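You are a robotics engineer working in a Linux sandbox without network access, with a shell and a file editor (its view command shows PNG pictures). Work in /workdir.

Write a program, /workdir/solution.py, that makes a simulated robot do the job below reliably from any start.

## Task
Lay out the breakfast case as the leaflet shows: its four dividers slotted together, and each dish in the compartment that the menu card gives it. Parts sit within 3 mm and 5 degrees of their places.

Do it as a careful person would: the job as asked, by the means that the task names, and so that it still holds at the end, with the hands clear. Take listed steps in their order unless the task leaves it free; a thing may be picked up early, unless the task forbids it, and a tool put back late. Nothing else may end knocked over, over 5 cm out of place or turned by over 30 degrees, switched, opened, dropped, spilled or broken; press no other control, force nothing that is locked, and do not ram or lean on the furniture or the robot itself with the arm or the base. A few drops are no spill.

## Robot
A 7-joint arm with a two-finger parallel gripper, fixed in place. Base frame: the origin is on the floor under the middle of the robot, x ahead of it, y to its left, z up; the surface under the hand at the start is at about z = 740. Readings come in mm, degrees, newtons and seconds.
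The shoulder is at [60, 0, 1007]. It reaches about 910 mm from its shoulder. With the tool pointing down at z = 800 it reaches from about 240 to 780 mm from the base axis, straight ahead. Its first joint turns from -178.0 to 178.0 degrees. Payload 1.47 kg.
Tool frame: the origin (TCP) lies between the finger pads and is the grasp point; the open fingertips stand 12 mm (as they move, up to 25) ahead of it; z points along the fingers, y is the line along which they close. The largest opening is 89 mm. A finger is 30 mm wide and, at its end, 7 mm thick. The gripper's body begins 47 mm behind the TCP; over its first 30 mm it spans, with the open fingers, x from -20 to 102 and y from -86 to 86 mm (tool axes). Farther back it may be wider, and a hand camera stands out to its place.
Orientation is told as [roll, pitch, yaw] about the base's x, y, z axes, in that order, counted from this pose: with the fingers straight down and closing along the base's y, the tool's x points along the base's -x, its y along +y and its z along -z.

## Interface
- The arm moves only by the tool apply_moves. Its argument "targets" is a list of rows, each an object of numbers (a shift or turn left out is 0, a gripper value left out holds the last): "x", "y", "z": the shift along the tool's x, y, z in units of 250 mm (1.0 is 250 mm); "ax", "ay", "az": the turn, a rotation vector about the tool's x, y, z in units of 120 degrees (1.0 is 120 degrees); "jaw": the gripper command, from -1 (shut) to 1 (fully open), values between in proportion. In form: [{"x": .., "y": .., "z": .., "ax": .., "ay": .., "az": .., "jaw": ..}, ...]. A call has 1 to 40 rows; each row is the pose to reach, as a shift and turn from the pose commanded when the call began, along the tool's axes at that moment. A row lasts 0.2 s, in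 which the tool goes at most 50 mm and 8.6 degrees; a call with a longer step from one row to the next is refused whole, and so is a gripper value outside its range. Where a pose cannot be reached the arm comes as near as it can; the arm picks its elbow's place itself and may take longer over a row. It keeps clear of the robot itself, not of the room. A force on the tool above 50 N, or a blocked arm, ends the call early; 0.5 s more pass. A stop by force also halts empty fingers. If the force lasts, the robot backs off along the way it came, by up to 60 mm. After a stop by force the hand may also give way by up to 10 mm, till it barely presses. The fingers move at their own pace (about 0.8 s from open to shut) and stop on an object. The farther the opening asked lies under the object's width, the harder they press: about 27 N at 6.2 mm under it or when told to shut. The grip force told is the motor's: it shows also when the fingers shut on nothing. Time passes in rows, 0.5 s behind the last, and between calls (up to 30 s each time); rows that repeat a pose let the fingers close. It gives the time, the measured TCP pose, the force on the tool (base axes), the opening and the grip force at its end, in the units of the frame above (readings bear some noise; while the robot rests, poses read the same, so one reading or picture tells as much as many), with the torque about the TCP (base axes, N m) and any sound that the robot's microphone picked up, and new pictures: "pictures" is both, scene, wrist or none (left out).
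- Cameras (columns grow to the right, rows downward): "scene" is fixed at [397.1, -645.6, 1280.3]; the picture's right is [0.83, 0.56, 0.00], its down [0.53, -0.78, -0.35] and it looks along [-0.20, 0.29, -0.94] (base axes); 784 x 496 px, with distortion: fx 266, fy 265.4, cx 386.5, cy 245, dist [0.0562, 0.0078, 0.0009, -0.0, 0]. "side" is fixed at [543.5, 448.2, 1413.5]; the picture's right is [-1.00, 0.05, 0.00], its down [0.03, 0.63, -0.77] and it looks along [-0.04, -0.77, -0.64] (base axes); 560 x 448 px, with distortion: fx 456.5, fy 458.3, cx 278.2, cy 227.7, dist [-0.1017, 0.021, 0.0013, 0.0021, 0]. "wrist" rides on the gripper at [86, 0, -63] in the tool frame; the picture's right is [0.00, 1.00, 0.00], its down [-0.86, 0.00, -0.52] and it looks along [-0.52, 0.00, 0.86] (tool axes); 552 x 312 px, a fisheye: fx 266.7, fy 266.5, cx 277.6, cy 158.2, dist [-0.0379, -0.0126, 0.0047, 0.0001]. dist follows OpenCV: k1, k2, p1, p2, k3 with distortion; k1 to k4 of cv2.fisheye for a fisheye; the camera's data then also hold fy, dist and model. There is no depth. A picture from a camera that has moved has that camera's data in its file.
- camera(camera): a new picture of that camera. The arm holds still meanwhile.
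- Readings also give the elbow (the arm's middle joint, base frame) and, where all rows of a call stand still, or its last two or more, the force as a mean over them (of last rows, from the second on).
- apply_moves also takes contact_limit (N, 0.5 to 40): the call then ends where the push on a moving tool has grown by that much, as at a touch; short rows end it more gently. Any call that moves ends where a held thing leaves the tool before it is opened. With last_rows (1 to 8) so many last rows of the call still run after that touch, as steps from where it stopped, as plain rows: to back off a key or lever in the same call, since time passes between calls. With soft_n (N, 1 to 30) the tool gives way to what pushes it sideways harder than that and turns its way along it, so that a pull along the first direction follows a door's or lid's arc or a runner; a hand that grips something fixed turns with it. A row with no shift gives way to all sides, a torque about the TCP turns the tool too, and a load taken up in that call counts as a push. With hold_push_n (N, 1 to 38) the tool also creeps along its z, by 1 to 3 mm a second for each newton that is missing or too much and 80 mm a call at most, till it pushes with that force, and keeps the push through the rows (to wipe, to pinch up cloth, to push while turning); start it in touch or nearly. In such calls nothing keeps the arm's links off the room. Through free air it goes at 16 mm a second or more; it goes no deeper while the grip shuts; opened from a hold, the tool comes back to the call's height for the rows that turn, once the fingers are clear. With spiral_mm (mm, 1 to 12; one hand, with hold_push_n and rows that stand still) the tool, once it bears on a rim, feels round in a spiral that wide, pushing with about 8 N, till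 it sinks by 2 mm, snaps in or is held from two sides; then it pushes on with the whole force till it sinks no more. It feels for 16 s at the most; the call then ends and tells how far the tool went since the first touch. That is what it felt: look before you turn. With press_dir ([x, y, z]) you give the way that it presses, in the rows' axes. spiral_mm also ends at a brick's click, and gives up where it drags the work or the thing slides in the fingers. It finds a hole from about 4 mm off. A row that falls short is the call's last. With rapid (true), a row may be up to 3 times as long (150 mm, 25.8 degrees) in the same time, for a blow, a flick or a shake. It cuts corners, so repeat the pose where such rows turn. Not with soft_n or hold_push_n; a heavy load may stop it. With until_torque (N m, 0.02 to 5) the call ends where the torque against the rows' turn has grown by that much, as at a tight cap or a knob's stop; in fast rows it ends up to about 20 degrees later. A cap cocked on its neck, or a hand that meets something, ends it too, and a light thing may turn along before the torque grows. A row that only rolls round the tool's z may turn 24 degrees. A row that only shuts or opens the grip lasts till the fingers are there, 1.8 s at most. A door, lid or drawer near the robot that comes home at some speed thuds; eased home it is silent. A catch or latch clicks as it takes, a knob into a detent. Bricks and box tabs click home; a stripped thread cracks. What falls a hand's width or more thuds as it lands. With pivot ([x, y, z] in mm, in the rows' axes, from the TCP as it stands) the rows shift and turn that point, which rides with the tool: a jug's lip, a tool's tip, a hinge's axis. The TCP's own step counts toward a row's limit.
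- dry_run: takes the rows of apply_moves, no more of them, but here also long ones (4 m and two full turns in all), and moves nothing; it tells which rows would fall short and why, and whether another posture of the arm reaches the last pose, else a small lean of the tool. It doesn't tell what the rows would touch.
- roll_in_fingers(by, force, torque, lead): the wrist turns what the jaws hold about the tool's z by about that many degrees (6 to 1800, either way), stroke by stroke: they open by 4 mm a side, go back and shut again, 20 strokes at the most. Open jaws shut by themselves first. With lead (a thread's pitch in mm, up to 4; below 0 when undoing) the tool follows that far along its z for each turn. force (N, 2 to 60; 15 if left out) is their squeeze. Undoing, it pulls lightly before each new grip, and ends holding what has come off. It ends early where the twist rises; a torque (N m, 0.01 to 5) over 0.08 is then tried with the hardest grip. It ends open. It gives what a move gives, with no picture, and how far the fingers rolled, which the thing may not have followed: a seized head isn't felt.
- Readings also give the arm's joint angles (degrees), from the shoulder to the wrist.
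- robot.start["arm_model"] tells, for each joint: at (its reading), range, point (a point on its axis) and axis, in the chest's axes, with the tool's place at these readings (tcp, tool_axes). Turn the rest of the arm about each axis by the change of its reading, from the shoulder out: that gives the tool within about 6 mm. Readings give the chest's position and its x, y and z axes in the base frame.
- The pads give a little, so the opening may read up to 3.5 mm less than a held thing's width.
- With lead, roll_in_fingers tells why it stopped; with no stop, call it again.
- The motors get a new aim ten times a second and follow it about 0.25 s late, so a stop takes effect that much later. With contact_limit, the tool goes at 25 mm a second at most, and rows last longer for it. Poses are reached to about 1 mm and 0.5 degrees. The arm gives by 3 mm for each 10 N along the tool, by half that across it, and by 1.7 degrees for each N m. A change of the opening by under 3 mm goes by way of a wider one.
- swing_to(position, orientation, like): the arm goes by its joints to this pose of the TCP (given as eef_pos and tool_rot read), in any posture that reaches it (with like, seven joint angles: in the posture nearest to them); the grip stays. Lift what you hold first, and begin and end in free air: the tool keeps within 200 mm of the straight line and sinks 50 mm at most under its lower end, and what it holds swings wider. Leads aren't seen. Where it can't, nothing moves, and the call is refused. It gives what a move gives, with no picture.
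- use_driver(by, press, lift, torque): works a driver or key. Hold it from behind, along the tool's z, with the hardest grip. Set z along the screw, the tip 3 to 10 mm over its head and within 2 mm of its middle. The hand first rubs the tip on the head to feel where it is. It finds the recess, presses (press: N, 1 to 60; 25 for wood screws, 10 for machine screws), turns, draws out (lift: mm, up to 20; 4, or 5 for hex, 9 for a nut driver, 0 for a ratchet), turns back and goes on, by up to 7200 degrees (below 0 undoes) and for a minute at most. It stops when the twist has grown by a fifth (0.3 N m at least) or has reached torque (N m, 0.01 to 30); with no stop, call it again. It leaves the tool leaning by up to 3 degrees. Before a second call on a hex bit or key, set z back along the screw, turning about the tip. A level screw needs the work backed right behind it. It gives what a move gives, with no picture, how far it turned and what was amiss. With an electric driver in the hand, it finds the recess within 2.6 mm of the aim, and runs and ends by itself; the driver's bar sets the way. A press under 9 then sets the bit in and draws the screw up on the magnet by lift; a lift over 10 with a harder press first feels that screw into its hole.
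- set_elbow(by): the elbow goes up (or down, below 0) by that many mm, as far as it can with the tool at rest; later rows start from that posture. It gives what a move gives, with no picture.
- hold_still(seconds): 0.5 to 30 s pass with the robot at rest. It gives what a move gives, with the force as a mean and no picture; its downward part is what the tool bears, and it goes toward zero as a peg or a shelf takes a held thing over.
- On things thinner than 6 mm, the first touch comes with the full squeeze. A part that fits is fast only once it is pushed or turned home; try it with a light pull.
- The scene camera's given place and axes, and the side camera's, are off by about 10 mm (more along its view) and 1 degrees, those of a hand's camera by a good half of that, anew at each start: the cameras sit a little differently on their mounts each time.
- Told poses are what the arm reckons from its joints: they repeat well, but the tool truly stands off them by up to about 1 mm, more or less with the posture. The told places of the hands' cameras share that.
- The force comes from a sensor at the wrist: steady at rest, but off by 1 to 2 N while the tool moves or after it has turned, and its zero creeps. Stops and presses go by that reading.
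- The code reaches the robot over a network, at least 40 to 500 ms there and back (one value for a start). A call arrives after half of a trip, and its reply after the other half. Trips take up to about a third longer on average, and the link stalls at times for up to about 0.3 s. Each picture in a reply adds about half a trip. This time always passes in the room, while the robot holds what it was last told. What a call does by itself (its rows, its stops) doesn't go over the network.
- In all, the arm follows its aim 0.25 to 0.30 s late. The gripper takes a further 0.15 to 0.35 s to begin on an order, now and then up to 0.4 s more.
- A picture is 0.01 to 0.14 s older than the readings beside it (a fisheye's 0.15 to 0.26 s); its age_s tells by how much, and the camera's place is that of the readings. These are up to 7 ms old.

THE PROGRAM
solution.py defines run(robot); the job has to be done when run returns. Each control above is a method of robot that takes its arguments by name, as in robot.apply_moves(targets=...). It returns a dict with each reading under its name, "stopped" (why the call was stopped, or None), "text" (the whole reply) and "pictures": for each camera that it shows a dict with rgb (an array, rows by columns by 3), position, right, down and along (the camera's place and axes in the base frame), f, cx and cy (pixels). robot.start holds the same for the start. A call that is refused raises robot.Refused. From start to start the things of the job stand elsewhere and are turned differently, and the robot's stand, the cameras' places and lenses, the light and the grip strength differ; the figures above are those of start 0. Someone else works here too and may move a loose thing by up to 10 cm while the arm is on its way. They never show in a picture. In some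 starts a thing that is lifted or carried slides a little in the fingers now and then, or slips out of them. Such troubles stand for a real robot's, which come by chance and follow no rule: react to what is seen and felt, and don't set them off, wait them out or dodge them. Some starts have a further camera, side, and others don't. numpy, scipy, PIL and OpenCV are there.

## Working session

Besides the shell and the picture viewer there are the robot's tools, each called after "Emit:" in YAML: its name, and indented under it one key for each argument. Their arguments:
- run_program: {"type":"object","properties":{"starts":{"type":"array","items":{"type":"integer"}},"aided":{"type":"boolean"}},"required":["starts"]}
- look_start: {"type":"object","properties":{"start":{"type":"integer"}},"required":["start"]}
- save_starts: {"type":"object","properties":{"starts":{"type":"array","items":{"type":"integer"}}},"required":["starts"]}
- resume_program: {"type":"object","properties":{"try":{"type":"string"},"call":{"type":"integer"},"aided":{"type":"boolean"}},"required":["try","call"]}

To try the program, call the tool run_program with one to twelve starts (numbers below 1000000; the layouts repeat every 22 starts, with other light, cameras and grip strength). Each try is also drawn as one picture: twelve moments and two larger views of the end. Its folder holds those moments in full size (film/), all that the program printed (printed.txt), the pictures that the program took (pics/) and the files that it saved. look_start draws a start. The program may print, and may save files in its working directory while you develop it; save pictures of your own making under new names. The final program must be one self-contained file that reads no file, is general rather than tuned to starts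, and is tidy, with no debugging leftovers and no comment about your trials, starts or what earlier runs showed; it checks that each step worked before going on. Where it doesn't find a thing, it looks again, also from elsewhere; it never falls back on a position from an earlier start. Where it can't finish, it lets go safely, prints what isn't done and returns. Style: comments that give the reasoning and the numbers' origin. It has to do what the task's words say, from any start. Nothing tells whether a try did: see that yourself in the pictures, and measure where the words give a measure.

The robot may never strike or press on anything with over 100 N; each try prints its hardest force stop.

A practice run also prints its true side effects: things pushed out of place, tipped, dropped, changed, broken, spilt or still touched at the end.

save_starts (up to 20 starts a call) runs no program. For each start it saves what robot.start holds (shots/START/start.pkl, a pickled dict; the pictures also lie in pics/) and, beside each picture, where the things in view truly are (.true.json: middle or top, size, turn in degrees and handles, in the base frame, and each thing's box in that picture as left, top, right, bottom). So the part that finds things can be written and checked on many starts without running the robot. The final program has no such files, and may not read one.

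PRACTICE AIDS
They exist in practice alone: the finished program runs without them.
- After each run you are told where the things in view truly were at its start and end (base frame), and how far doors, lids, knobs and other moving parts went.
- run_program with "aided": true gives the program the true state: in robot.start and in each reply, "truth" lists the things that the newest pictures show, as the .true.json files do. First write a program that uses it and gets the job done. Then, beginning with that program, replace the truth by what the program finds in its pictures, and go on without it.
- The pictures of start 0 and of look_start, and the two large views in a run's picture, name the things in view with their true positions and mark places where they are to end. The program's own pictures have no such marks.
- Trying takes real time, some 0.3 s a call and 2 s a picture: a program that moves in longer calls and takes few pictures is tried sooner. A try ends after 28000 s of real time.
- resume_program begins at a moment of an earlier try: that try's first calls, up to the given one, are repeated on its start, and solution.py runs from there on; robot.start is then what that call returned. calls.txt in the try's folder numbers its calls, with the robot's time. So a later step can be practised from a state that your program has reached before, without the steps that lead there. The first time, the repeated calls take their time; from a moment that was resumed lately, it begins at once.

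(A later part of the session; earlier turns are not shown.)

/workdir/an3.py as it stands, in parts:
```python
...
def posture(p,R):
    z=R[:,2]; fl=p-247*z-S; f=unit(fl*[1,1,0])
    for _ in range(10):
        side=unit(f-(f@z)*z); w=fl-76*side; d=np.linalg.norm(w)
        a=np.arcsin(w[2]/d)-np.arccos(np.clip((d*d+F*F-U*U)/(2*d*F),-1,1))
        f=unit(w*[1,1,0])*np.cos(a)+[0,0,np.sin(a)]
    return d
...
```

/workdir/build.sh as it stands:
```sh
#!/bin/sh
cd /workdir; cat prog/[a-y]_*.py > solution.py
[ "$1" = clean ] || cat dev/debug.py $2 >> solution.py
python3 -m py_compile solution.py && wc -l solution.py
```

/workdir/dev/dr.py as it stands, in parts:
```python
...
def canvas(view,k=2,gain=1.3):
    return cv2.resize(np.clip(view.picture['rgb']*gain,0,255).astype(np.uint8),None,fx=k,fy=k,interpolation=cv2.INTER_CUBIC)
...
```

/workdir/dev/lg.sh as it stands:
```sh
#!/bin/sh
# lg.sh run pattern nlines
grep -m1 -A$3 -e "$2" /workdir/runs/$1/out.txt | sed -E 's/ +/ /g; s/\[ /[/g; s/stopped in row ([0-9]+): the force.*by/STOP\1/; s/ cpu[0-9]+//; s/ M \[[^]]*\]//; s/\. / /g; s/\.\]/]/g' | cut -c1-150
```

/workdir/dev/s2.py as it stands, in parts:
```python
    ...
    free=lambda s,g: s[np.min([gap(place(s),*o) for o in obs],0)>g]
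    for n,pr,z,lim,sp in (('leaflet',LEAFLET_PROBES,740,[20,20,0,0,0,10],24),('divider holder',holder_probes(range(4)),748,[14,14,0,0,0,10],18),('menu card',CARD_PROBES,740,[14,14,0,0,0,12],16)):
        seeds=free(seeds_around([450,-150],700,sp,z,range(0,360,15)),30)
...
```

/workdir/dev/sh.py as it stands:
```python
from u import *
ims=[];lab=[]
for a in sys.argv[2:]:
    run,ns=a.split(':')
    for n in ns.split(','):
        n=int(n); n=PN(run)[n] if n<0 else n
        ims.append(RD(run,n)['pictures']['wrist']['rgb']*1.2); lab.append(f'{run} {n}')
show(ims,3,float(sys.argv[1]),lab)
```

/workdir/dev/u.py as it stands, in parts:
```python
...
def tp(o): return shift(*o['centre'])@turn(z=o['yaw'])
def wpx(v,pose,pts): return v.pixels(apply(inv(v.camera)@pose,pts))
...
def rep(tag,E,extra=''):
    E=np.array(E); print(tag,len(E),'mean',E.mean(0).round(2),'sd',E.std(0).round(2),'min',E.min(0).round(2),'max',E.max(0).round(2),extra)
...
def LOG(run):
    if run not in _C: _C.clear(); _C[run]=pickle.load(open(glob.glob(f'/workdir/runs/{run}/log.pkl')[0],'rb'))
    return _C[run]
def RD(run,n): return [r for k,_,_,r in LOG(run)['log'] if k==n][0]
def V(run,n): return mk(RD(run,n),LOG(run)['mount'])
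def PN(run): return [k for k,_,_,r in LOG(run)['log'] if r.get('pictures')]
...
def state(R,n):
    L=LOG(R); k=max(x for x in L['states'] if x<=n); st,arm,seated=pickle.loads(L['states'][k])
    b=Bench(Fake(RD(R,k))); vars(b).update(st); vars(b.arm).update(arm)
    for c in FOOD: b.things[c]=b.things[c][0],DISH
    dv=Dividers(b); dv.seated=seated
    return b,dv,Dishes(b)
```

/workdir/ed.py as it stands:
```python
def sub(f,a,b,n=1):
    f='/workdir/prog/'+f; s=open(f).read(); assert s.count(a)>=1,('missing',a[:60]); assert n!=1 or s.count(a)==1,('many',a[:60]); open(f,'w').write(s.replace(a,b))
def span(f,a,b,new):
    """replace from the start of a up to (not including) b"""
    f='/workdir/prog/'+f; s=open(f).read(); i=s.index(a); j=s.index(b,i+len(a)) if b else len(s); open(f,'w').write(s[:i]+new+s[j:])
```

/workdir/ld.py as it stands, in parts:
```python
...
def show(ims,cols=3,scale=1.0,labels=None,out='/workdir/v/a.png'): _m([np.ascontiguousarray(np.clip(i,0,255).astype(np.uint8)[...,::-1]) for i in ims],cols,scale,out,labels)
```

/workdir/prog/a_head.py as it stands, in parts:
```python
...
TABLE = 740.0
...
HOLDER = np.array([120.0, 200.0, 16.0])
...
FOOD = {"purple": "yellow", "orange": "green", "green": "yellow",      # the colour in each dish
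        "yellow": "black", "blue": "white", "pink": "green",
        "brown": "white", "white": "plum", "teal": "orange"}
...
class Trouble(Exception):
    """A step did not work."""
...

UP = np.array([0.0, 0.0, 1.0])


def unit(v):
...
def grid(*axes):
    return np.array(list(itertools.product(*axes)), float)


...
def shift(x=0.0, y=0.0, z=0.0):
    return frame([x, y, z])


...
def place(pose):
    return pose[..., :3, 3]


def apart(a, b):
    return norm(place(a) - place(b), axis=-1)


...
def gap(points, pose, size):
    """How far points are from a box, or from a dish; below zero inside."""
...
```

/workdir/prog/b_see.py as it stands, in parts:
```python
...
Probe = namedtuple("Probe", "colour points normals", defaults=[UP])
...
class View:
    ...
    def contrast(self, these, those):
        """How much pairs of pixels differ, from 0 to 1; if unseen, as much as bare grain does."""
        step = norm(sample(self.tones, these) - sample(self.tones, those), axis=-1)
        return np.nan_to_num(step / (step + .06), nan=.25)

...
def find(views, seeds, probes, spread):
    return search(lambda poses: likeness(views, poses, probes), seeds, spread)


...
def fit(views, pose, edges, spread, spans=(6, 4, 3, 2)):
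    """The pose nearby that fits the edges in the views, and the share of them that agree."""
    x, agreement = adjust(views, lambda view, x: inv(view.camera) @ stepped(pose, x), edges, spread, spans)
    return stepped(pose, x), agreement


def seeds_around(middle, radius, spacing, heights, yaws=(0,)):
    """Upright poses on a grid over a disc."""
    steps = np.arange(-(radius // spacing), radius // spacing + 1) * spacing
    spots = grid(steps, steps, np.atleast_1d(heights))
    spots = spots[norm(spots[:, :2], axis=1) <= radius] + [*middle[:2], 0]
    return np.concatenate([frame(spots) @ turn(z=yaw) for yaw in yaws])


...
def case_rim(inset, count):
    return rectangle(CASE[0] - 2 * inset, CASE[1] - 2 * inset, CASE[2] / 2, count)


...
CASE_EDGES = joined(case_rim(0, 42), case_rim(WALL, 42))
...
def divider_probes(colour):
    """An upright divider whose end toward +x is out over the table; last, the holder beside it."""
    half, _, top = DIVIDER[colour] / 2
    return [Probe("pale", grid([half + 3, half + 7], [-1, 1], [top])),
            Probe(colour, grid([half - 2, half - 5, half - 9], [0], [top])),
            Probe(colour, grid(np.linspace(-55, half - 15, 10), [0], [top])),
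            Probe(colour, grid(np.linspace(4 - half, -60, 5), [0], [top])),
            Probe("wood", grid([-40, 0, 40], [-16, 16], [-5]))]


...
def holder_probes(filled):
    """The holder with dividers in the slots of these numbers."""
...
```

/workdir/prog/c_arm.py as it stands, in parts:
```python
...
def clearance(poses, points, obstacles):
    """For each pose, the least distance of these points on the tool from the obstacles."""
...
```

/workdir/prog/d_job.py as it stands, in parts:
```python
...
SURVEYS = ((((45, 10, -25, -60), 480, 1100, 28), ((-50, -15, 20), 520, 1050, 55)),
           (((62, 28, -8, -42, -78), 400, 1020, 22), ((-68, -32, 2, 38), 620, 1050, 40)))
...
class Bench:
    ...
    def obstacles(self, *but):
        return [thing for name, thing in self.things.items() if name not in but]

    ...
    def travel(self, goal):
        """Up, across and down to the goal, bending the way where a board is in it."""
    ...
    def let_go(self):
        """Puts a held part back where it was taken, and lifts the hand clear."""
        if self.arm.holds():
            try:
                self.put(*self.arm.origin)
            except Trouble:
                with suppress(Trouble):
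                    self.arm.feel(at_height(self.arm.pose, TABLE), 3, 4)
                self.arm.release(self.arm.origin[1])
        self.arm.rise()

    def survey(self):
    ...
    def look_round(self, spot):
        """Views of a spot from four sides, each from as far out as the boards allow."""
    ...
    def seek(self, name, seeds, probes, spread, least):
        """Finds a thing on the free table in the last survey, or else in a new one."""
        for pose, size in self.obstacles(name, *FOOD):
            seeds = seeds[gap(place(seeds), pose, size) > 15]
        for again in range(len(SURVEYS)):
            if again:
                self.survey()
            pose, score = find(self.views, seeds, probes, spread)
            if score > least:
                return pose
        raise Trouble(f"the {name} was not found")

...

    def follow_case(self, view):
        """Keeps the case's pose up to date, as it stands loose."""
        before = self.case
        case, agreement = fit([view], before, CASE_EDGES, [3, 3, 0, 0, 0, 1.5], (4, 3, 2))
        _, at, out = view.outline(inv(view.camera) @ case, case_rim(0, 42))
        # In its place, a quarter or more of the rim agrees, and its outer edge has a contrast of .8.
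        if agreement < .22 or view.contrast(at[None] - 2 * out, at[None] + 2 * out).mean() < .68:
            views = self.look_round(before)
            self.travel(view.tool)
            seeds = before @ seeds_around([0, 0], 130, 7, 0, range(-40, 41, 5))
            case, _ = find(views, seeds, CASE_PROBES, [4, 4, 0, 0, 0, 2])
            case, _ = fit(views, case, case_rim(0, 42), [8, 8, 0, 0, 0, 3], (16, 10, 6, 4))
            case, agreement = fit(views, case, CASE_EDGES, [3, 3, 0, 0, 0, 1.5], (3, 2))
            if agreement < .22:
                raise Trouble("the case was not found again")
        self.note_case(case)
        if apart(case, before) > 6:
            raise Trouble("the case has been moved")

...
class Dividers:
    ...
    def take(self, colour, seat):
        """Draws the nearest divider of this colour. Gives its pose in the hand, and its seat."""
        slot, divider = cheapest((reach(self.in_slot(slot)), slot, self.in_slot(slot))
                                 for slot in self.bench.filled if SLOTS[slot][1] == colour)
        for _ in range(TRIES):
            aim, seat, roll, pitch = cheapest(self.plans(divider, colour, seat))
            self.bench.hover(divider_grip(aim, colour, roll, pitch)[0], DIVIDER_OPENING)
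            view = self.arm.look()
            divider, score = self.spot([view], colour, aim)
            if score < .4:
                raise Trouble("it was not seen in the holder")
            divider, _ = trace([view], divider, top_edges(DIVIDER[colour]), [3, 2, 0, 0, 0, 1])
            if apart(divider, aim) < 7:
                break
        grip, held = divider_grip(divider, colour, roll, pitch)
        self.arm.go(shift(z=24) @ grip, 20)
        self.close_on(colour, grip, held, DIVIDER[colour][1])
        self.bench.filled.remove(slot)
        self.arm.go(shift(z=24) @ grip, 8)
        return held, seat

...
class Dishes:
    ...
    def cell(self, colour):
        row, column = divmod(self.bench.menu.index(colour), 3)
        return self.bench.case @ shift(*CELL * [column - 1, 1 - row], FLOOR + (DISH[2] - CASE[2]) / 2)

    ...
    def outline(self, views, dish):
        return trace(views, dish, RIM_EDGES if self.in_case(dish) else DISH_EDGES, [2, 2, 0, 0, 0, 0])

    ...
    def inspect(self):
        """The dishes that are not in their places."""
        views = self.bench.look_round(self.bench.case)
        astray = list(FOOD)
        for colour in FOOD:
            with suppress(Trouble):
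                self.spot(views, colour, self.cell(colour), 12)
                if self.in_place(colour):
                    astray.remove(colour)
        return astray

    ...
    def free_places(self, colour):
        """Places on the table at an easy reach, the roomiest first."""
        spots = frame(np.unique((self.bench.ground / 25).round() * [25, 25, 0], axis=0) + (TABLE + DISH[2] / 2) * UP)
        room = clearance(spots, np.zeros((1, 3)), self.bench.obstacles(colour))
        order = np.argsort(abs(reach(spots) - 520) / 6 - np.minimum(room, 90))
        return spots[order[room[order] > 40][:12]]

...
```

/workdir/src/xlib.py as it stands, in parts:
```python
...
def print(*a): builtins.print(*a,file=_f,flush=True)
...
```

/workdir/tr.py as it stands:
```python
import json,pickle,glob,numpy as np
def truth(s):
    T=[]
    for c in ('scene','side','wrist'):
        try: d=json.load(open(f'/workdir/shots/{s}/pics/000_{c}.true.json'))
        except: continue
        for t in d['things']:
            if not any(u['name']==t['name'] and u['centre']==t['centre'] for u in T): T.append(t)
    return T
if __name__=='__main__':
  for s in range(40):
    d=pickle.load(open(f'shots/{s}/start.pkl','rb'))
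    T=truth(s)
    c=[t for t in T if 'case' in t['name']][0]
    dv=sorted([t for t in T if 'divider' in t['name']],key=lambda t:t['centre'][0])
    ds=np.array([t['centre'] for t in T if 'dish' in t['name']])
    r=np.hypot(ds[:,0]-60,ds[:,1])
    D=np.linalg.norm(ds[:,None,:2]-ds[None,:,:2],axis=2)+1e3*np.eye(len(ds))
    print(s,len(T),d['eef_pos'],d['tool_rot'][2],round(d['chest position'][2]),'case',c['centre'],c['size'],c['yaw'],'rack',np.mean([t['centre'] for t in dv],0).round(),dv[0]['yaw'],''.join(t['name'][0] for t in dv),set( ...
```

```bash
cd /workdir/dev && python3 sh.py 1 016_start107:34,62 011_start75:40 016_start101:61 016_start110:76 016_start107:28; grep -A16 'take red' ../runs/016_start107/out.txt | grep 'trace' | sed -E 's/ +/ /g' | cut -c1-110 | head -8; sed -i 's/\[:12\])/[::3][:22])/' t10.py; python3 t10.py | sed -E 's/\[[-0-9., ]*\]\)//g'
```

```text
 trace #34 [468. 317. 761.] [-2.4 1.4 0. 0. 0. -1.2] q0.40 
 trace #37 [469. 339. 761.] [-2.4 0.7 0. 0. 0. -1.1] q0.51 long red err [-27.7 0.3 0. ] 0.6 tilt 0
 trace #40 [470. 366. 761.] [ 1.8 -0.7 0. 0. 0. -0.8] q0.70 long red err [-1. 0. 0.] 0.4 tilt 0
 trace #43 [470. 366. 761.] [-0.5 -0.6 0. 0. 0. -1. ] q0.69 long red err [-1. 0.3 0. ] 0.4 tilt 0
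 trace #50 [577. 141. 816.] [ 0.2 -0.2 0. -0. 0. -0.2] q0.69 long red err [-0.7 0. -0.3] -0.2 tilt 0
 trace #62 [520. 317. 761.] [ 4.9 0.9 0. 0. 0. -1.4] q0.44 
 trace #65 [521. 333. 761.] [-6.8 0.2 0. 0. 0. -1. ] q0.55 long red err [-33.1 0.1 0. ] 0.4 tilt 0
 trace #68 [522. 362. 761.] [ 5. -0.9 0. 0. 0. -0.8] q0.58 long red err [-3.8 0.2 0. ] 0.3 tilt 0
0 258 mean [ 0.97  0.72 -0.2  -0.39 -0.31  0.06] sd [0.08 0.07 6.47 5.92 1.97 0.89] min [  0.58   0.48 -51.32 -51.06  -8.9   -0.87] max [ 1.02  0.81 38.22 32.27  8.31  5.36] 
[('015_start88', 112, , ('015_start88', 129, , ('015_start88', 180, , ('016_start107', 34, , ('016_start107', 62, , ('016_start107', 89, , ('016_start107', 117, ]
1 339 mean [ 0.98  0.62 -1.19 -0.98  0.27  0.01 24.3 ] sd [ 0.12  0.14  4.81  4.8   0.58  0.36 17.68] min [  0.27   0.28 -19.43 -21.5   -1.41  -1.31 -38.74] max [ 1.02  0.85 28.3  28.25  1.69  0.92 58.9 ] 
[('011_start75', 40, , ('016_start101', 61, , ('016_start110', 76, , ('016_start110', 124, , ('016_start110', 172, , ('016_start110', 220, , ('016_start110', 268, , ('016_start110', 316, , ('016_start110', 364, ]Traceback (most recent call last):
  File "/workdir/dev/sh.py", line 7, in <module>
    ims.append(RD(run,n)['pictures']['wrist']['rgb']*1.2); lab.append(f'{run} {n}')
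               ~~~~~~~~~~~~~~~~~~~~~^^^^^^^^^
KeyError: 'wrist'
```

View /workdir/v/a.png

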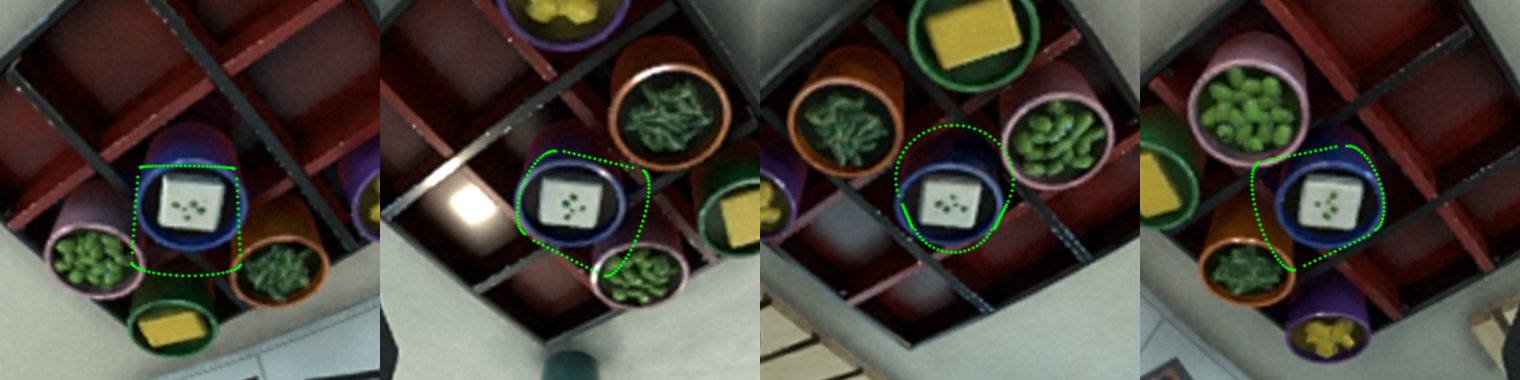

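```bash
cd /workdir/dev && python3 sh.py 1 016_start107:34,40 011_start75:40 016_start101:61 016_start110:76 016_start107:$(python3 -c "
from u import *
print(PN('016_start107')[0])"); grep -h 'find.*divider h' ../runs/016*/out.txt | sed -E 's/ +/ /g' | cut -c1-100 | head -16;  ./lg.sh 016_start107 'mount' 3
```

```text
 find #32 [577. 396. 748.] t0 q0.88 divider h err [-0.2 0.1 0. ] 0.2 tilt 0
 find #32 [518. 359. 748.] t0 q0.88 divider h err [2.3 0.7 0. ] 0.6 tilt 0
 find #31 [553. 411. 748.] t0 q0.84 divider h err [-0.1 1. 0. ] -0.3 tilt 0
 find #32 [465. 383. 748.] t0 q0.83 divider h err [ 2.8 -0.5 0. ] -0.0 tilt 0
 find #51 [466. 382. 748.] t0 q0.86 divider h err [ 3.9 -0.1 0. ] -0.8 tilt 0
 find #29 [ 705. -187. 748.] t0 q0.85 divider h err [0.1 0.2 0. ] 0.5 tilt 0
 find #48 [ 704. -189. 748.] t0 q0.87 divider h err [2.3 0.1 0. ] 0.1 tilt 0
 find #33 [543. 543. 748.] t0 q0.84 divider h err [1.1 1.3 0. ] -0.0 tilt 0
 find #27 [ 690. -129. 748.] t0 q0.87 divider h err [ 4.2 -0.4 0. ] -0.5 tilt 0
 find #31 [633. 428. 748.] t0 q0.85 divider h err [-3.7 -0.6 0. ] -0.5 tilt 0
 find #32 [507. 441. 748.] t0 q0.87 divider h err [ 1.4 -0.9 0. ] 0.1 tilt 0
 find #28 [698. -99. 748.] t0 q0.86 divider h err [ 3.9 -0.2 0. ] -0.0 tilt 0
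 find #66 [ 698. -100. 748.] t0 q0.89 divider h err [4.6 0.7 0. ] -1.3 tilt 0
 find #150 [703. -94. 748.] t0 q0.89 divider h err [-2.9 -1.2 0. ] -0.1 tilt 0
 find #150 [674. -85. 761.] t0 q0.10 divider h err [ 15.8 -24.8 13. ] 1.2 tilt 0
 find #198 [704. -95. 748.] t0 q0.89 divider h err [-3.7 -0.1 0. ] -0.0 tilt 0
 mount [-3.49 4.92 -7.04 -0.45 -0.32 0.43] black lac err [-0.1 0.1 0 ] 0.0 tilt 0
 find #31 [796 121 740] t0 q0.76 
 find #31 [546 292 748] t0 q0.65 
 find #31 [728 -242 740] t0 q0.84 
```

View /workdir/v/a.png

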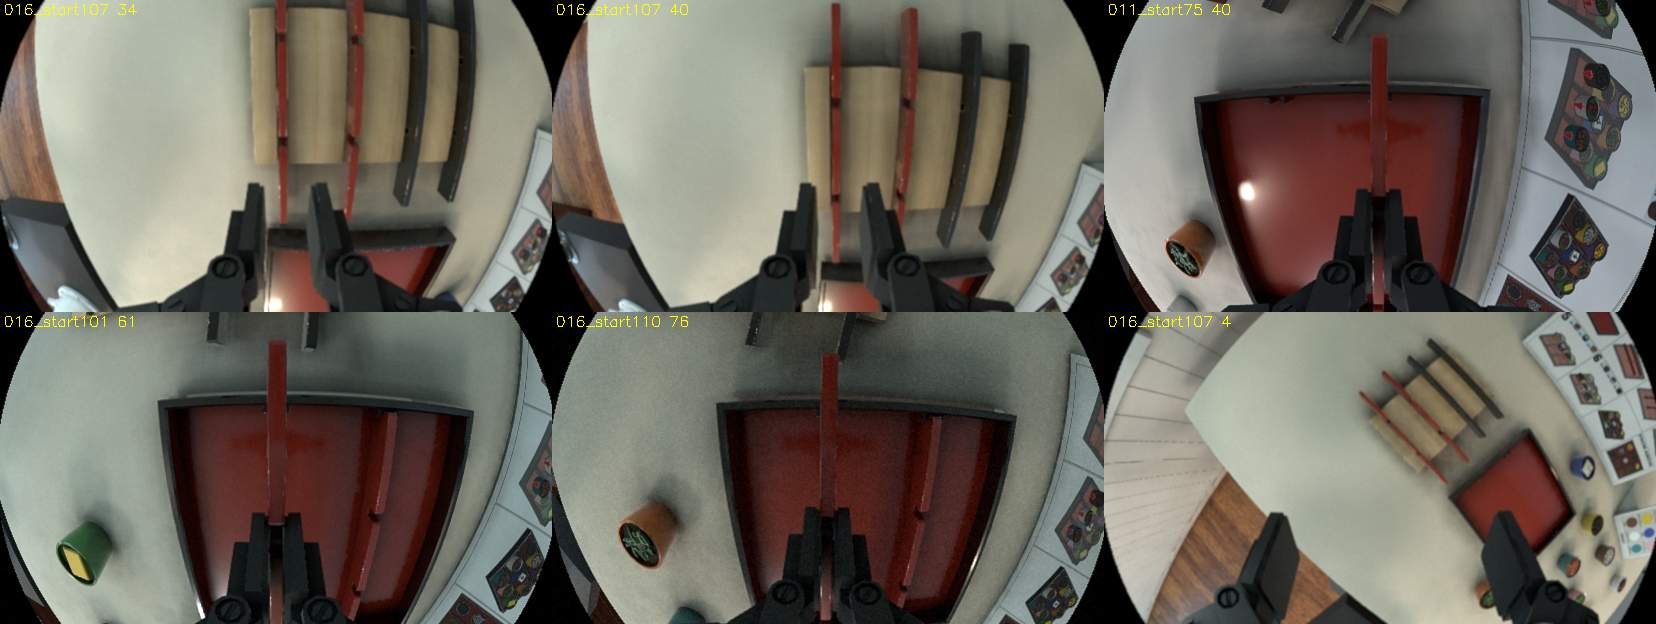

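```bash
cd /workdir && python3 - <<'E'
from ed import *
sub('b_see.py','Probe("pale", grid([half + 3, half + 7]','Probe("not " + colour, grid([half + 3, half + 7]')
E
cd dev; python3 t10.py | sed -E 's/\[[-0-9., ]*\]\)//g'; cat > t11.py <<'E'
from u import *
from tr import truth
from multiprocessing import Pool
import re
def f(d):
    R=d.split('/')[-1]; L=LOG(R); vs=[V(R,n) for n in PN(R)[:7]]
    T={}
    for n in PN(R)[:14][::-1]:
        for o in RD(R,n).get('truth',[]): T[o['name']]=o
    if 'divider holder' not in T: return []
    H=tp(T['divider holder']); out=[]
    for k in range(3):
        seeds = seeds_around(np.array([450, 100])+k*np.array([7,11]), 620, 18, TABLE + HOLDER[2] / 2, range(k*5, 360, 15))
        for nm in('case','leaflet'): seeds = seeds[gap(place(seeds), *L['things'][nm]) > 15]
        t=time.time(); p,s=find(vs,seeds,holder_probes(range(4)),[9,9,0,0,0,7]); t1=time.time()
        p2,s2=find(vs,p@seeds_around([0,0],110,10,0,range(-12,13,6)),holder_probes(range(4)),[4,4,0,0,0,3])
        out.append((R[4:],k,round(s,2),round(apart(p,H)),round(s2,2),round(apart(p2,H)),round(t1-t,1),round(time.time()-t1,1)))
    return out
with Pool(2) as P: O=sum(P.map(f,sorted(glob.glob('/workdir/runs/01[1246]*'))),[])
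rep('',[o[2:] for o in O]); print([str(o).replace('np.float64','') for o in O if o[3]>7 or o[5]>7])
E
python3 t11.py
```

```text
0 258 mean [ 0.97  0.72 -0.4  -0.46 -0.49 -0.03] sd [0.08 0.07 7.   6.79 2.1  0.61] min [  0.58   0.41 -51.28 -50.85  -9.18  -0.87] max [ 1.02  0.81 38.22 32.27  3.29  5.24] 
[('015_start88', 112, , ('016_start107', 34, , ('016_start107', 62, , ('016_start107', 89, , ('016_start107', 117, ]
1 339 mean [ 1.01  0.62 -1.82 -1.41  0.43  0.05 24.3 ] sd [ 0.04  0.15  4.81  4.59  0.79  0.41 17.68] min [  0.52   0.38 -22.72 -23.44  -1.04  -1.31 -38.74] max [ 1.02  0.85  2.27  1.15  4.5   1.37 58.9 ] 
[('011_start17', 43, , ('016_start102', 41, , ('016_start105', 43, , ('016_start110', 124, , ('016_start110', 172, , ('016_start110', 220, , ('016_start110', 268, , ('016_start110', 316, , ('016_start110', 364, ]
 99 mean [0.86 4.08 0.86 2.86 4.16 0.33] sd [0.03 8.6  0.02 1.26 0.34 0.05] min [0.65 0.   0.83 0.   3.2  0.3 ] max [ 0.91 73.    0.91  5.    4.8   0.6 ] 
["('start63', 0, (0.72), 51, (0.86), 4, 3.8, 0.3)", "('start77', 1, (0.85), 11, (0.88), 5, 3.9, 0.4)", "('start107', 0, (0.65), 73, (0.86), 3, 4.1, 0.6)"]
```

```bash
cd /workdir && python3 - <<'E'
from ed import *
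span('d_job.py','''        for pose, size in self.obstacles(name, *FOOD):''','''            if score > least:''','''        def best(seeds):
            room = clearance(seeds, MIDDLE, self.obstacles(name, *FOOD))
            return find(self.views, seeds[room > 15], probes, spread)

        for again in range(len(SURVEYS)):
            if again:
                self.survey()
            # Coarse seeds may lock on to a part of the thing, so finer ones follow round the best.
            pose, score = best(best(seeds)[0] @ seeds_around([0, 0], 110, 10, 0, range(-12, 13, 6)))
''')
sub('d_job.py','clearance(spots, np.zeros((1, 3)), ','clearance(spots, MIDDLE, ')
sub('a_head.py','''UP = np.array([0.0, 0.0, 1.0])
''','''UP = np.array([0.0, 0.0, 1.0])
MIDDLE = np.zeros((1, 3))
''')
sub('d_job.py','''            if apart(divider, aim) < 7:
                break
''','''            if apart(divider, aim) < 7:
                break
        else:
            raise Trouble("its place in the holder stays unclear")
''')
span('d_job.py','''    def follow_case(self, view):''','''            seeds = before @ seeds_around''','''    def follow_case(self, *views):
        """Keeps the case's pose up to date: it stands loose, and the arm's error varies with its posture."""
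        before = self.case
        case, agreement = fit(views, before, CASE_EDGES, [3, 3, 0, 0, 0, 1.5], (4, 3, 2))
        view = views[-1]
        _, at, out = view.outline(inv(view.camera) @ case, case_rim(0, 42))
        # In its place, a quarter or more of the rim agrees, and its outer edge has a contrast of .8.
        if agreement < .22 or view.contrast(at[None] - 2 * out, at[None] + 2 * out).mean() < .68:
            views = self.look_round(before)
            self.travel(view.tool)
''')
sub('d_job.py','''        astray = list(FOOD)
''','''        with suppress(Trouble):
            self.bench.follow_case(*views)
        astray = list(FOOD)
''')
E
cd dev; cat > t12.py <<'E'
from u import *
for s in (101,103,104,111,110,108):
    R='016_start%d'%s; import re
    L=open(f'/workdir/runs/{R}/out.txt').read(); n=int(re.findall(r'\ninspect #(\d+)',L)[0])
    b,dv,ds=state(R,n); vs=[V(R,k) for k in [k for k in PN(R) if k>n][:4]]
    b.look_round=lambda spot: vs
    print(s,ds.inspect(),[round(float(apart(b.things[c][0], ds.cell(c))), 1) for c in FOOD])
E
python3 t12.py; cd ..; ./build.sh dbg dev/drop2.py
```

```text
101 ['pink'] [0.2, 0.3, 0.8, 0.7, 0.8, 2.8, 0.6, 0.8, 1.0]
103 [] [0.4, 0.8, 0.2, 0.7, 0.4, 0.3, 0.8, 1.1, 1.4]
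104 [] [0.6, 0.2, 0.5, 0.5, 0.3, 1.1, 0.7, 0.5, 0.7]
111 [] [1.4, 0.5, 0.8, 0.3, 0.8, 0.6, 0.4, 0.9, 0.5]
110 [] [0.3, 0.8, 0.3, 1.7, 0.9, 0.8, 0.8, 0.5, 0.9]
108 [] [0.2, 0.2, 1.1, 0.3, 0.5, 0.5, 0.9, 0.4, 0.5]
1621 solution.py
```

Emit:
run_program:
  starts: [112,113,114,115,116,117]
  aided: true

```text
start 112: the program ran to its end; ended at 1456 s after 756 calls; force stops 0; side effects: none; picture: runs/017_start112/film.png
truly, at the start (base frame, mm): black lacquer breakfast case middle [508.0, 78.0, 755.0], turned -76.0 degrees; long red divider middle [527.0, 332.0, 761.0], turned -78.0 degrees; short black divider middle [629.0, 354.0, 761.0], turned -78.0 degrees; long red divider middle [578.0, 343.0, 761.0], turned -78.0 degrees; short black divider middle [680.0, 365.0, 761.0], turned -78.0 degrees; brown dish middle [323.0, -17.0, 762.0], turned -72.0 degrees; white dish middle [634.0, -417.0, 762.0], turned 171.0 degrees; teal dish middle [723.0, 68.0, 762.0], turned 6.0 degrees; yellow dish middle [395.0, -222.0, 762.0], turned -69.0 degrees; blue dish middle [709.0, 212.0, 762.0], turned 59.0 degrees; pink dish middle [525.0, -353.0, 762.0], turned 4.0 degrees; purple dish middle [531.0, -192.0, 762.0], turned 178.0 degrees; orange dish middle [626.0, -118.0, 762.0], turned 64.0 degrees; green dish middle [688.0, -19.0, 762.0], turned -100.0 degrees; divider holder middle [604.0, 348.0, 748.0], turned -78.0 degrees
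truly, at the end (base frame, mm): black lacquer breakfast case middle [508.0, 78.0, 755.0], turned -76.0 degrees; long red divider middle [540.0, 86.0, 761.0], turned 104.0 degrees; short black divider middle [517.0, 43.0, 761.0], turned -166.0 degrees; long red divider middle [476.0, 70.0, 761.0], turned 104.0 degrees; short black divider middle [499.0, 113.0, 761.0], turned -166.0 degrees; brown dish middle [427.0, 132.0, 770.0], turned -12.0 degrees; white dish middle [444.0, 62.0, 770.0], turned -130.0 degrees; teal dish middle [463.0, -9.0, 770.0], turned 179.0 degrees; yellow dish middle [491.0, 148.0, 770.0], turned 21.0 degrees; blue dish middle [507.0, 78.0, 770.0], turned 14.0 degrees; pink dish middle [527.0, 8.0, 770.0], turned 40.0 degrees; purple dish middle [554.0, 163.0, 770.0], turned -98.0 degrees; orange dish middle [573.0, 93.0, 770.0], turned 46.0 degrees; green dish middle [591.0, 25.0, 770.0], turned -102.0 degrees; leaflet middle [911.0, 103.0, 873.0], turned -92.0 degrees; divider holder middle [609.0, 350.0, 748.0], turned -78.0 degrees
front long divider: DROP
right short divider: DROP
green dish: DROP
blue dish: DROP
teal dish: DROP
teal dish: it did not reach the case's floor
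teal dish: it did not come between the fingers
teal dish: it did not come between the fingers
teal dish: it did not reach the case's floor
white dish: DROP
The breakfast case is laid out.

start 113: the program ran to its end; ended at 1434 s after 642 calls; force stops 0; side effects: none; picture: runs/017_start113/film.png
truly, at the start (base frame, mm): black lacquer breakfast case middle [626.0, 94.0, 755.0], turned -89.0 degrees; long red divider middle [516.0, 401.0, 761.0], turned -111.0 degrees; short black divider middle [613.0, 364.0, 761.0], turned -111.0 degrees; long red divider middle [564.0, 383.0, 761.0], turned -111.0 degrees; short black divider middle [661.0, 345.0, 761.0], turned -111.0 degrees; brown dish middle [596.0, -245.0, 762.0], turned 88.0 degrees; white dish middle [605.0, -372.0, 762.0], turned -89.0 degrees; teal dish middle [509.0, -73.0, 762.0], turned -87.0 degrees; yellow dish middle [668.0, -300.0, 762.0], turned -10.0 degrees; blue dish middle [366.0, 51.0, 762.0], turned 112.0 degrees; pink dish middle [311.0, -85.0, 762.0], turned 82.0 degrees; purple dish middle [387.0, -375.0, 762.0], turned 96.0 degrees; orange dish middle [687.0, -168.0, 762.0], turned 178.0 degrees; green dish middle [601.0, -144.0, 762.0], turned 147.0 degrees
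truly, at the end (base frame, mm): black lacquer breakfast case middle [626.0, 94.0, 755.0], turned -89.0 degrees; long red divider middle [659.0, 94.0, 761.0], turned -89.0 degrees; short black divider middle [627.0, 58.0, 761.0], turned -1.0 degrees; long red divider middle [594.0, 94.0, 761.0], turned -89.0 degrees; short black divider middle [626.0, 130.0, 761.0], turned 180.0 degrees; brown dish middle [560.0, 165.0, 770.0], turned 145.0 degrees; white dish middle [561.0, 93.0, 770.0], turned 156.0 degrees; teal dish middle [562.0, 21.0, 770.0], turned -99.0 degrees; yellow dish middle [626.0, 165.0, 770.0], turned -19.0 degrees; blue dish middle [626.0, 95.0, 770.0], turned 63.0 degrees; pink dish middle [629.0, 23.0, 770.0], turned 100.0 degrees; purple dish middle [692.0, 166.0, 770.0], turned -168.0 degrees; orange dish middle [693.0, 95.0, 770.0], turned -98.0 degrees; green dish middle [694.0, 22.0, 770.0], turned 156.0 degrees; leaflet middle [883.0, 98.0, 873.0], turned -85.0 degrees; menu card middle [846.0, -236.0, 834.0], turned -94.0 degrees
front long divider: DROP
right short divider: DROP
orange dish: DROP
yellow dish: DROP
white dish: DROP
brown dish: DROP
The breakfast case is laid out.

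start 114: the program ran to its end; ended at 818 s after 309 calls; force stops 0; side effects: none; picture: runs/017_start114/film.png
truly, at the start (base frame, mm): black lacquer breakfast case middle [634.0, 109.0, 755.0], turned -88.0 degrees; long red divider middle [579.0, 398.0, 761.0], turned -74.0 degrees; short black divider middle [679.0, 427.0, 761.0], turned -74.0 degrees; long red divider middle [629.0, 412.0, 761.0], turned -74.0 degrees; short black divider middle [729.0, 441.0, 761.0], turned -74.0 degrees; brown dish middle [616.0, -233.0, 762.0], turned 140.0 degrees; white dish middle [527.0, -117.0, 762.0], turned -71.0 degrees; teal dish middle [392.0, 14.0, 762.0], turned 166.0 degrees; yellow dish middle [628.0, -143.0, 762.0], turned -55.0 degrees; blue dish middle [382.0, 174.0, 762.0], turned 16.0 degrees; pink dish middle [434.0, -129.0, 762.0], turned -103.0 degrees; purple dish middle [421.0, -216.0, 762.0], turned 169.0 degrees; orange dish middle [468.0, -28.0, 762.0], turned -86.0 degrees; green dish middle [569.0, -326.0, 762.0], turned 57.0 degrees; divider holder middle [654.0, 419.0, 748.0], turned -74.0 degrees
truly, at the end (base frame, mm): black lacquer breakfast case middle [635.0, 109.0, 755.0], turned -88.0 degrees; long red divider middle [668.0, 110.0, 761.0], turned -88.0 degrees; short black divider middle [685.0, 425.0, 759.0], turned -75.0 degrees; long red divider middle [602.0, 108.0, 761.0], turned -88.0 degrees; short black divider middle [729.0, 441.0, 761.0], turned -74.0 degrees; brown dish middle [616.0, -233.0, 762.0], turned 140.0 degrees; white dish middle [527.0, -117.0, 762.0], turned -71.0 degrees; teal dish middle [392.0, 14.0, 762.0], turned 166.0 degrees; yellow dish middle [628.0, -143.0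, 762.0], turned -55.0 degrees; blue dish middle [382.0, 174.0, 762.0], turned 16.0 degrees; pink dish middle [434.0, -129.0, 762.0], turned -103.0 degrees; purple dish middle [421.0, -216.0, 762.0], turned 169.0 degrees; orange dish middle [468.0, -28.0, 762.0], turned -86.0 degrees; green dish middle [569.0, -326.0, 762.0], turned 57.0 degrees; leaflet middle [893.0, 124.0, 873.0], turned -94.0 degrees; divider holder middle [654.0, 419.0, 748.0], turned -74.0 degrees
front long divider: DROP
right short divider: DROP
right short divider: the hand cannot get there
right short divider: the hand cannot get there
right short divider: the fingers did not shut on it
right short divider: the fingers did not shut on it
right short divider: the fingers did not shut on it
right short divider: the fingers did not shut on it
Not done: right short divider, left short divider, dishes

start 115: the program ran to its end; ended at 517 s after 207 calls; force stops 0; side effects: none; picture: runs/017_start115/film.png
truly, at the start (base frame, mm): black lacquer breakfast case middle [620.0, 235.0, 755.0], turned 178.0 degrees; long red divider middle [529.0, 508.0, 761.0], turned -91.0 degrees; short black divider middle [633.0, 505.0, 761.0], turned -91.0 degrees; long red divider middle [581.0, 506.0, 761.0], turned -91.0 degrees; short black divider middle [685.0, 504.0, 761.0], turned -91.0 degrees; brown dish middle [604.0, -128.0, 762.0], turned -106.0 degrees; white dish middle [580.0, -222.0, 762.0], turned 144.0 degrees; teal dish middle [400.0, 48.0, 762.0], turned -42.0 degrees; yellow dish middle [722.0, -41.0, 762.0], turned -1.0 degrees; blue dish middle [416.0, 246.0, 762.0], turned -150.0 degrees; pink dish middle [353.0, -53.0, 762.0], turned 109.0 degrees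; purple dish middle [380.0, -166.0, 762.0], turned -65.0 degrees; orange dish middle [706.0, 60.0, 762.0], turned 31.0 degrees; green dish middle [577.0, 60.0, 762.0], turned -147.0 degrees
truly, at the end (base frame, mm): black lacquer breakfast case middle [620.0, 235.0, 755.0], turned 178.0 degrees; long red divider middle [622.0, 268.0, 761.0], turned 178.0 degrees; short black divider middle [633.0, 505.0, 761.0], turned -91.0 degrees; long red divider middle [648.0, 182.0, 764.0], turned 178.0 degrees; short black divider middle [685.0, 504.0, 761.0], turned -91.0 degrees; brown dish middle [604.0, -128.0, 762.0], turned -106.0 degrees; white dish middle [580.0, -222.0, 762.0], turned 144.0 degrees; teal dish middle [400.0, 48.0, 762.0], turned -42.0 degrees; yellow dish middle [722.0, -41.0, 762.0], turned -1.0 degrees; blue dish middle [416.0, 246.0, 762.0], turned -150.0 degrees; pink dish middle [353.0, -53.0, 762.0], turned 109.0 degrees; purple dish middle [380.0, -166.0, 762.0], turned -65.0 degrees; orange dish middle [706.0, 60.0, 762.0], turned 31.0 degrees; green dish middle [577.0, 60.0, 762.0], turned -147.0 degrees; leaflet middle [872.0, 230.0, 873.0], turned -90.0 degrees; divider holder middle [607.0, 506.0, 748.0], turned -91.0 degrees
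front long divider: DROP
front long divider: the hand cannot get there
front long divider: the hand cannot get there
front long divider: the hand cannot get there
front long divider: the hand cannot get there
front long divider: the hand cannot get there
front long divider: the hand cannot get there
Not done: front long divider, right short divider, left short divider, dishes

start 116: the program ran to its end; ended at 2198 s after 939 calls; force stops 0; side effects: none; picture: runs/017_start116/film.png
truly, at the start (base frame, mm): black lacquer breakfast case middle [441.0, 127.0, 755.0], turned -82.0 degrees; long red divider middle [519.0, 468.0, 761.0], turned -115.0 degrees; short black divider middle [613.0, 423.0, 761.0], turned -115.0 degrees; long red divider middle [566.0, 445.0, 761.0], turned -115.0 degrees; short black divider middle [660.0, 400.0, 761.0], turned -115.0 degrees; brown dish middle [566.0, -151.0, 762.0], turned -141.0 degrees; white dish middle [592.0, -243.0, 762.0], turned 117.0 degrees; teal dish middle [695.0, 152.0, 762.0], turned 113.0 degrees; yellow dish middle [705.0, -151.0, 762.0], turned 27.0 degrees; blue dish middle [698.0, 253.0, 762.0], turned -54.0 degrees; pink dish middle [496.0, -302.0, 762.0], turned -40.0 degrees; purple dish middle [345.0, -58.0, 762.0], turned 165.0 degrees; orange dish middle [689.0, 62.0, 762.0], turned 26.0 degrees; green dish middle [634.0, -56.0, 762.0], turned 63.0 degrees; divider holder middle [589.0, 434.0, 748.0], turned -115.0 degrees
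truly, at the end (base frame, mm): black lacquer breakfast case middle [441.0, 127.0, 755.0], turned -82.0 degrees; long red divider middle [474.0, 132.0, 761.0], turned -82.0 degrees; short black divider middle [446.0, 91.0, 761.0], turned -172.0 degrees; long red divider middle [408.0, 122.0, 761.0], turned -82.0 degrees; short black divider middle [436.0, 162.0, 761.0], turned -171.0 degrees; brown dish middle [366.0, 189.0, 770.0], turned -153.0 degrees; white dish middle [377.0, 117.0, 770.0], turned 159.0 degrees; teal dish middle [571.0, 307.0, 765.0], turned -40.0 degrees; yellow dish middle [430.0, 198.0, 770.0], turned 95.0 degrees; blue dish middle [442.0, 127.0, 770.0], turned -36.0 degrees; pink dish middle [452.0, 56.0, 770.0], turned -77.0 degrees; purple dish middle [496.0, 209.0, 770.0], turned -141.0 degrees; orange dish middle [507.0, 136.0, 770.0], turned 9.0 degrees; green dish middle [518.0, 66.0, 770.0], turned 75.0 degrees; divider holder middle [595.0, 431.0, 748.0], turned -116.0 degrees; leaflet middle [890.0, 268.0, 873.0], turned -85.0 degrees
back long divider: DROP
right short divider: DROP
orange dish: DROP
orange dish: it is not where it was
orange dish: it is not where it was
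orange dish: it is not where it was
orange dish: it is not where it was
orange dish: it is not where it was
orange dish: it is not where it was
pink dish: DROP
yellow dish: DROP
teal dish: DROP
teal dish: the hand cannot get at it
teal dish: the hand cannot get at it
teal dish: the hand cannot get at it
teal dish: the hand cannot get at it
teal dish: the hand cannot get at it
teal dish: the hand cannot get at it
teal dish: the hand cannot get at it
teal dish: the hand cannot get at it
teal dish: the hand cannot get at it
teal dish: the hand cannot get at it
teal dish: the hand cannot get at it
teal dish: the hand cannot get at it
teal dish: the hand cannot get at it
Not done: teal dish

start 117: the program ran to its end; ended at 604 s after 222 calls; force stops 0; side effects: none; picture: runs/017_start117/film.png
truly, at the start (base frame, mm): black lacquer breakfast case middle [612.0, 241.0, 755.0], turned -86.0 degrees; long red divider middle [510.0, 547.0, 761.0], turned -115.0 degrees; short black divider middle [604.0, 503.0, 761.0], turned -115.0 degrees; long red divider middle [557.0, 525.0, 761.0], turned -115.0 degrees; short black divider middle [651.0, 481.0, 761.0], turned -115.0 degrees; brown dish middle [301.0, 2.0, 762.0], turned -8.0 degrees; white dish middle [710.0, 8.0, 762.0], turned 140.0 degrees; teal dish middle [416.0, 67.0, 762.0], turned -65.0 degrees; yellow dish middle [713.0, -98.0, 762.0], turned -111.0 degrees; blue dish middle [562.0, 63.0, 762.0], turned 55.0 degrees; pink dish middle [450.0, 181.0, 762.0], turned 149.0 degrees; purple dish middle [439.0, -28.0, 762.0], turned 96.0 degrees; orange dish middle [663.0, -255.0, 762.0], turned -63.0 degrees; green dish middle [565.0, -137.0, 762.0], turned -116.0 degrees
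truly, at the end (base frame, mm): black lacquer breakfast case middle [612.0, 241.0, 755.0], turned -86.0 degrees; long red divider middle [645.0, 273.0, 774.0], turned -87.0 degrees; short black divider middle [604.0, 503.0, 761.0], turned -115.0 degrees; long red divider middle [557.0, 525.0, 761.0], turned -115.0 degrees; short black divider middle [651.0, 481.0, 761.0], turned -115.0 degrees; brown dish middle [301.0, 2.0, 762.0], turned -8.0 degrees; white dish middle [710.0, 8.0, 762.0], turned 140.0 degrees; teal dish middle [416.0, 67.0, 762.0], turned -65.0 degrees; yellow dish middle [713.0, -98.0, 762.0], turned -111.0 degrees; blue dish middle [562.0, 63.0, 762.0], turned 55.0 degrees; pink dish middle [450.0, 181.0, 762.0], turned 149.0 degrees; purple dish middle [439.0, -28.0, 762.0], turned 96.0 degrees; orange dish middle [663.0, -255.0, 762.0], turned -63.0 degrees; green dish middle [565.0, -137.0, 762.0], turned -116.0 degrees; leaflet middle [916.0, 281.0, 873.0], turned -92.0 degrees; divider holder middle [580.0, 514.0, 748.0], turned -115.0 degrees
back long divider: DROP
back long divider: the hand cannot get there
back long divider: the hand cannot get there
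back long divider: the hand cannot get there
back long divider: the hand cannot get there
back long divider: the hand cannot get there
back long divider: the hand cannot get there
Not done: back long divider, front long divider, right short divider, left short divider, dishes
```

```bash
cd /workdir/dev && python3 sum.py 017 | sed -E 's/(; [a-z]+#[0-9]+ [a-z_]+ [a-z ]+(; [a-z_]+#[0-9]+)?){4,}/ ...many/g' | cut -c1-600; for s in 114 115 117; do echo == $s; grep 'find_fallen_div\|filled' ../runs/017_start$s/out.txt | sed -E 's/ +/ /g' | cut -c1-120 | tail -14 | head -8; done; cat > last.py <<'E'
from u import *
# last.py run:n:x,y,z ...
ims=[];lab=[]
for a in sys.argv[1:]:
    R,n,p=a.split(':'); p=list(map(float,p.split(',')))
    for k in [k for k in PN(R) if k<=int(n)][-4:]:
        v=V(R,k); c=wpx(v,shift(*p),MIDDLE)[0]; ims.append(cv2.resize(cv2.getRectSubPix(canvas(v,1),(300,260),tuple(map(float,c))),None,fx=1.25,fy=1.25)); lab.append(f'{R} {k}')
show(ims,4,1,lab)
E
python3 last.py 017_start114:999:685,425,759 017_start115:999:648,182,764 017_start117:999:645,273,774 017_start116:9999:571,307,765
```

```text
017_start112 111111 menu0.60; red#56 slot_in DROP; prop_up#78; put_away#98; black#151 slot_in DROP; prop_up#173; put_away#191; green#263 set_down DROP; blue: #337 t744 [750.1, 191.8, 864.9] F [-0.1, -0.1, 0.0] M [0.01, -0.01, 0.0] w 53.9 OUTOFREACH; blue#337 set_down DROP; teal#391 set_down DROP; teal#450 set_down it did not reach the case's floor; teal#510 take it did not come between the fingers; teal#566 take it did not come between the fingers; teal#592 set_down it did not reach the case's floor; turn_up#614; white#661 set_down DROP; astray ['green'] max2.7; t1456 cpu150; TRUE max 2.0 n>3:
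017_start113 113111 menu0.59; red#56 slot_in DROP; put_away#90; black#143 slot_in DROP; prop_up#166; put_away#185; orange#271 set_down DROP; turn_up#314; yellow#412 set_down DROP; white#468 set_down DROP; turn_up#491; brown#535 set_down DROP; turn_up#558; astray ['green'] max3.0; t1434 cpu151; TRUE max 2.0 n>3: 0
017_start114 111 menu0.57; red#55 slot_in DROP; put_away#77; black#124 slot_in DROP; prop_up#145 ...many; t818 cpu184; TRUE max 486.3 n>3: 9
017_start115 1 menu0.44; red#57 slot_in DROP; prop_up#82 ...many; t517 cpu148; TRUE max 499.5 n>3: 9
017_start116 111111 menu0.35; red#36 slot_in DROP; prop_up#59; put_away#78; black#147 slot_in DROP; prop_up#169; put_away#188; orange#275 set_down DROP ...many set_down DROP; turn_up#438; yellow#501 set_down DROP; turn_up#524; teal#569 set_down DROP; turn_up#590 ...many; astray ['orange', 'teal'] max319.0; turn_up#764; turn_up#819 ...many; t2198 cpu290; TRUE max 319.7 n>3: 1
017_start117  menu0.64; red#38 slot_in DROP; put_away#62 ...many; t604 cpu146; TRUE max 500.9 n>3: 9
== 114
 find_fallen_divider #145 [684. 426. 759.] t84 q0.69 short bla err [ 1.3 -0.3 0.2] 0.2 tilt 90
 filled [3]
 find_fallen_divider #166 [685. 426. 759.] t91 q0.70 short bla err [ 0.7 -0.4 -0. ] 0.1 tilt 90
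 filled [3]
 find_fallen_divider #187 [681. 423. 767.] t89 q0.44 short bla err [ 1.2 -7.9 4.6] 8.3 tilt 90
 find_fallen_divider #198 [740. 129. 760.] t137 q0.60 
 filled [3]
 find_fallen_divider #226 [741. 113. 750.] t160 q0.54 
== 115
 filled [2, 3]
 find_fallen_divider #82 [648. 183. 766.] t100 q0.69 long red err [ 0.2 1.7 -0.8] 0.1 tilt 90
 filled [2, 3]
 find_fallen_divider #104 [648. 183. 766.] t83 q0.67 long red err [-0. 1.9 -0.7] 0.2 tilt 90
 filled [2, 3]
 find_fallen_divider #125 [648. 183. 767.] t80 q0.61 long red err [-0.2 -2.6 -0.5] 0.0 tilt 90
 filled [2, 3]
 find_fallen_divider #146 [620. 151. 781.] t57 q0.42 
== 117
 filled [1, 2, 3]
 find_fallen_divider #62 [643. 271. 775.] t7 q0.56 long red err [0.3 0.4 1.6] -0.3 tilt 7
 filled [1, 2, 3]
 find_fallen_divider #92 [643. 271. 774.] t7 q0.58 long red err [0.5 0.4 1.4] -0.4 tilt 7
 filled [1, 2, 3]
 find_fallen_divider #122 [643. 271. 774.] t7 q0.59 long red err [ 0.4 -0.3 1.2] 0.6 tilt 7
 filled [1, 2, 3]
 find_fallen_divider #152 [643. 272. 774.] t7 q0.57 long red err [ 1.4 -0.2 1.2] 0.3 tilt 7
```

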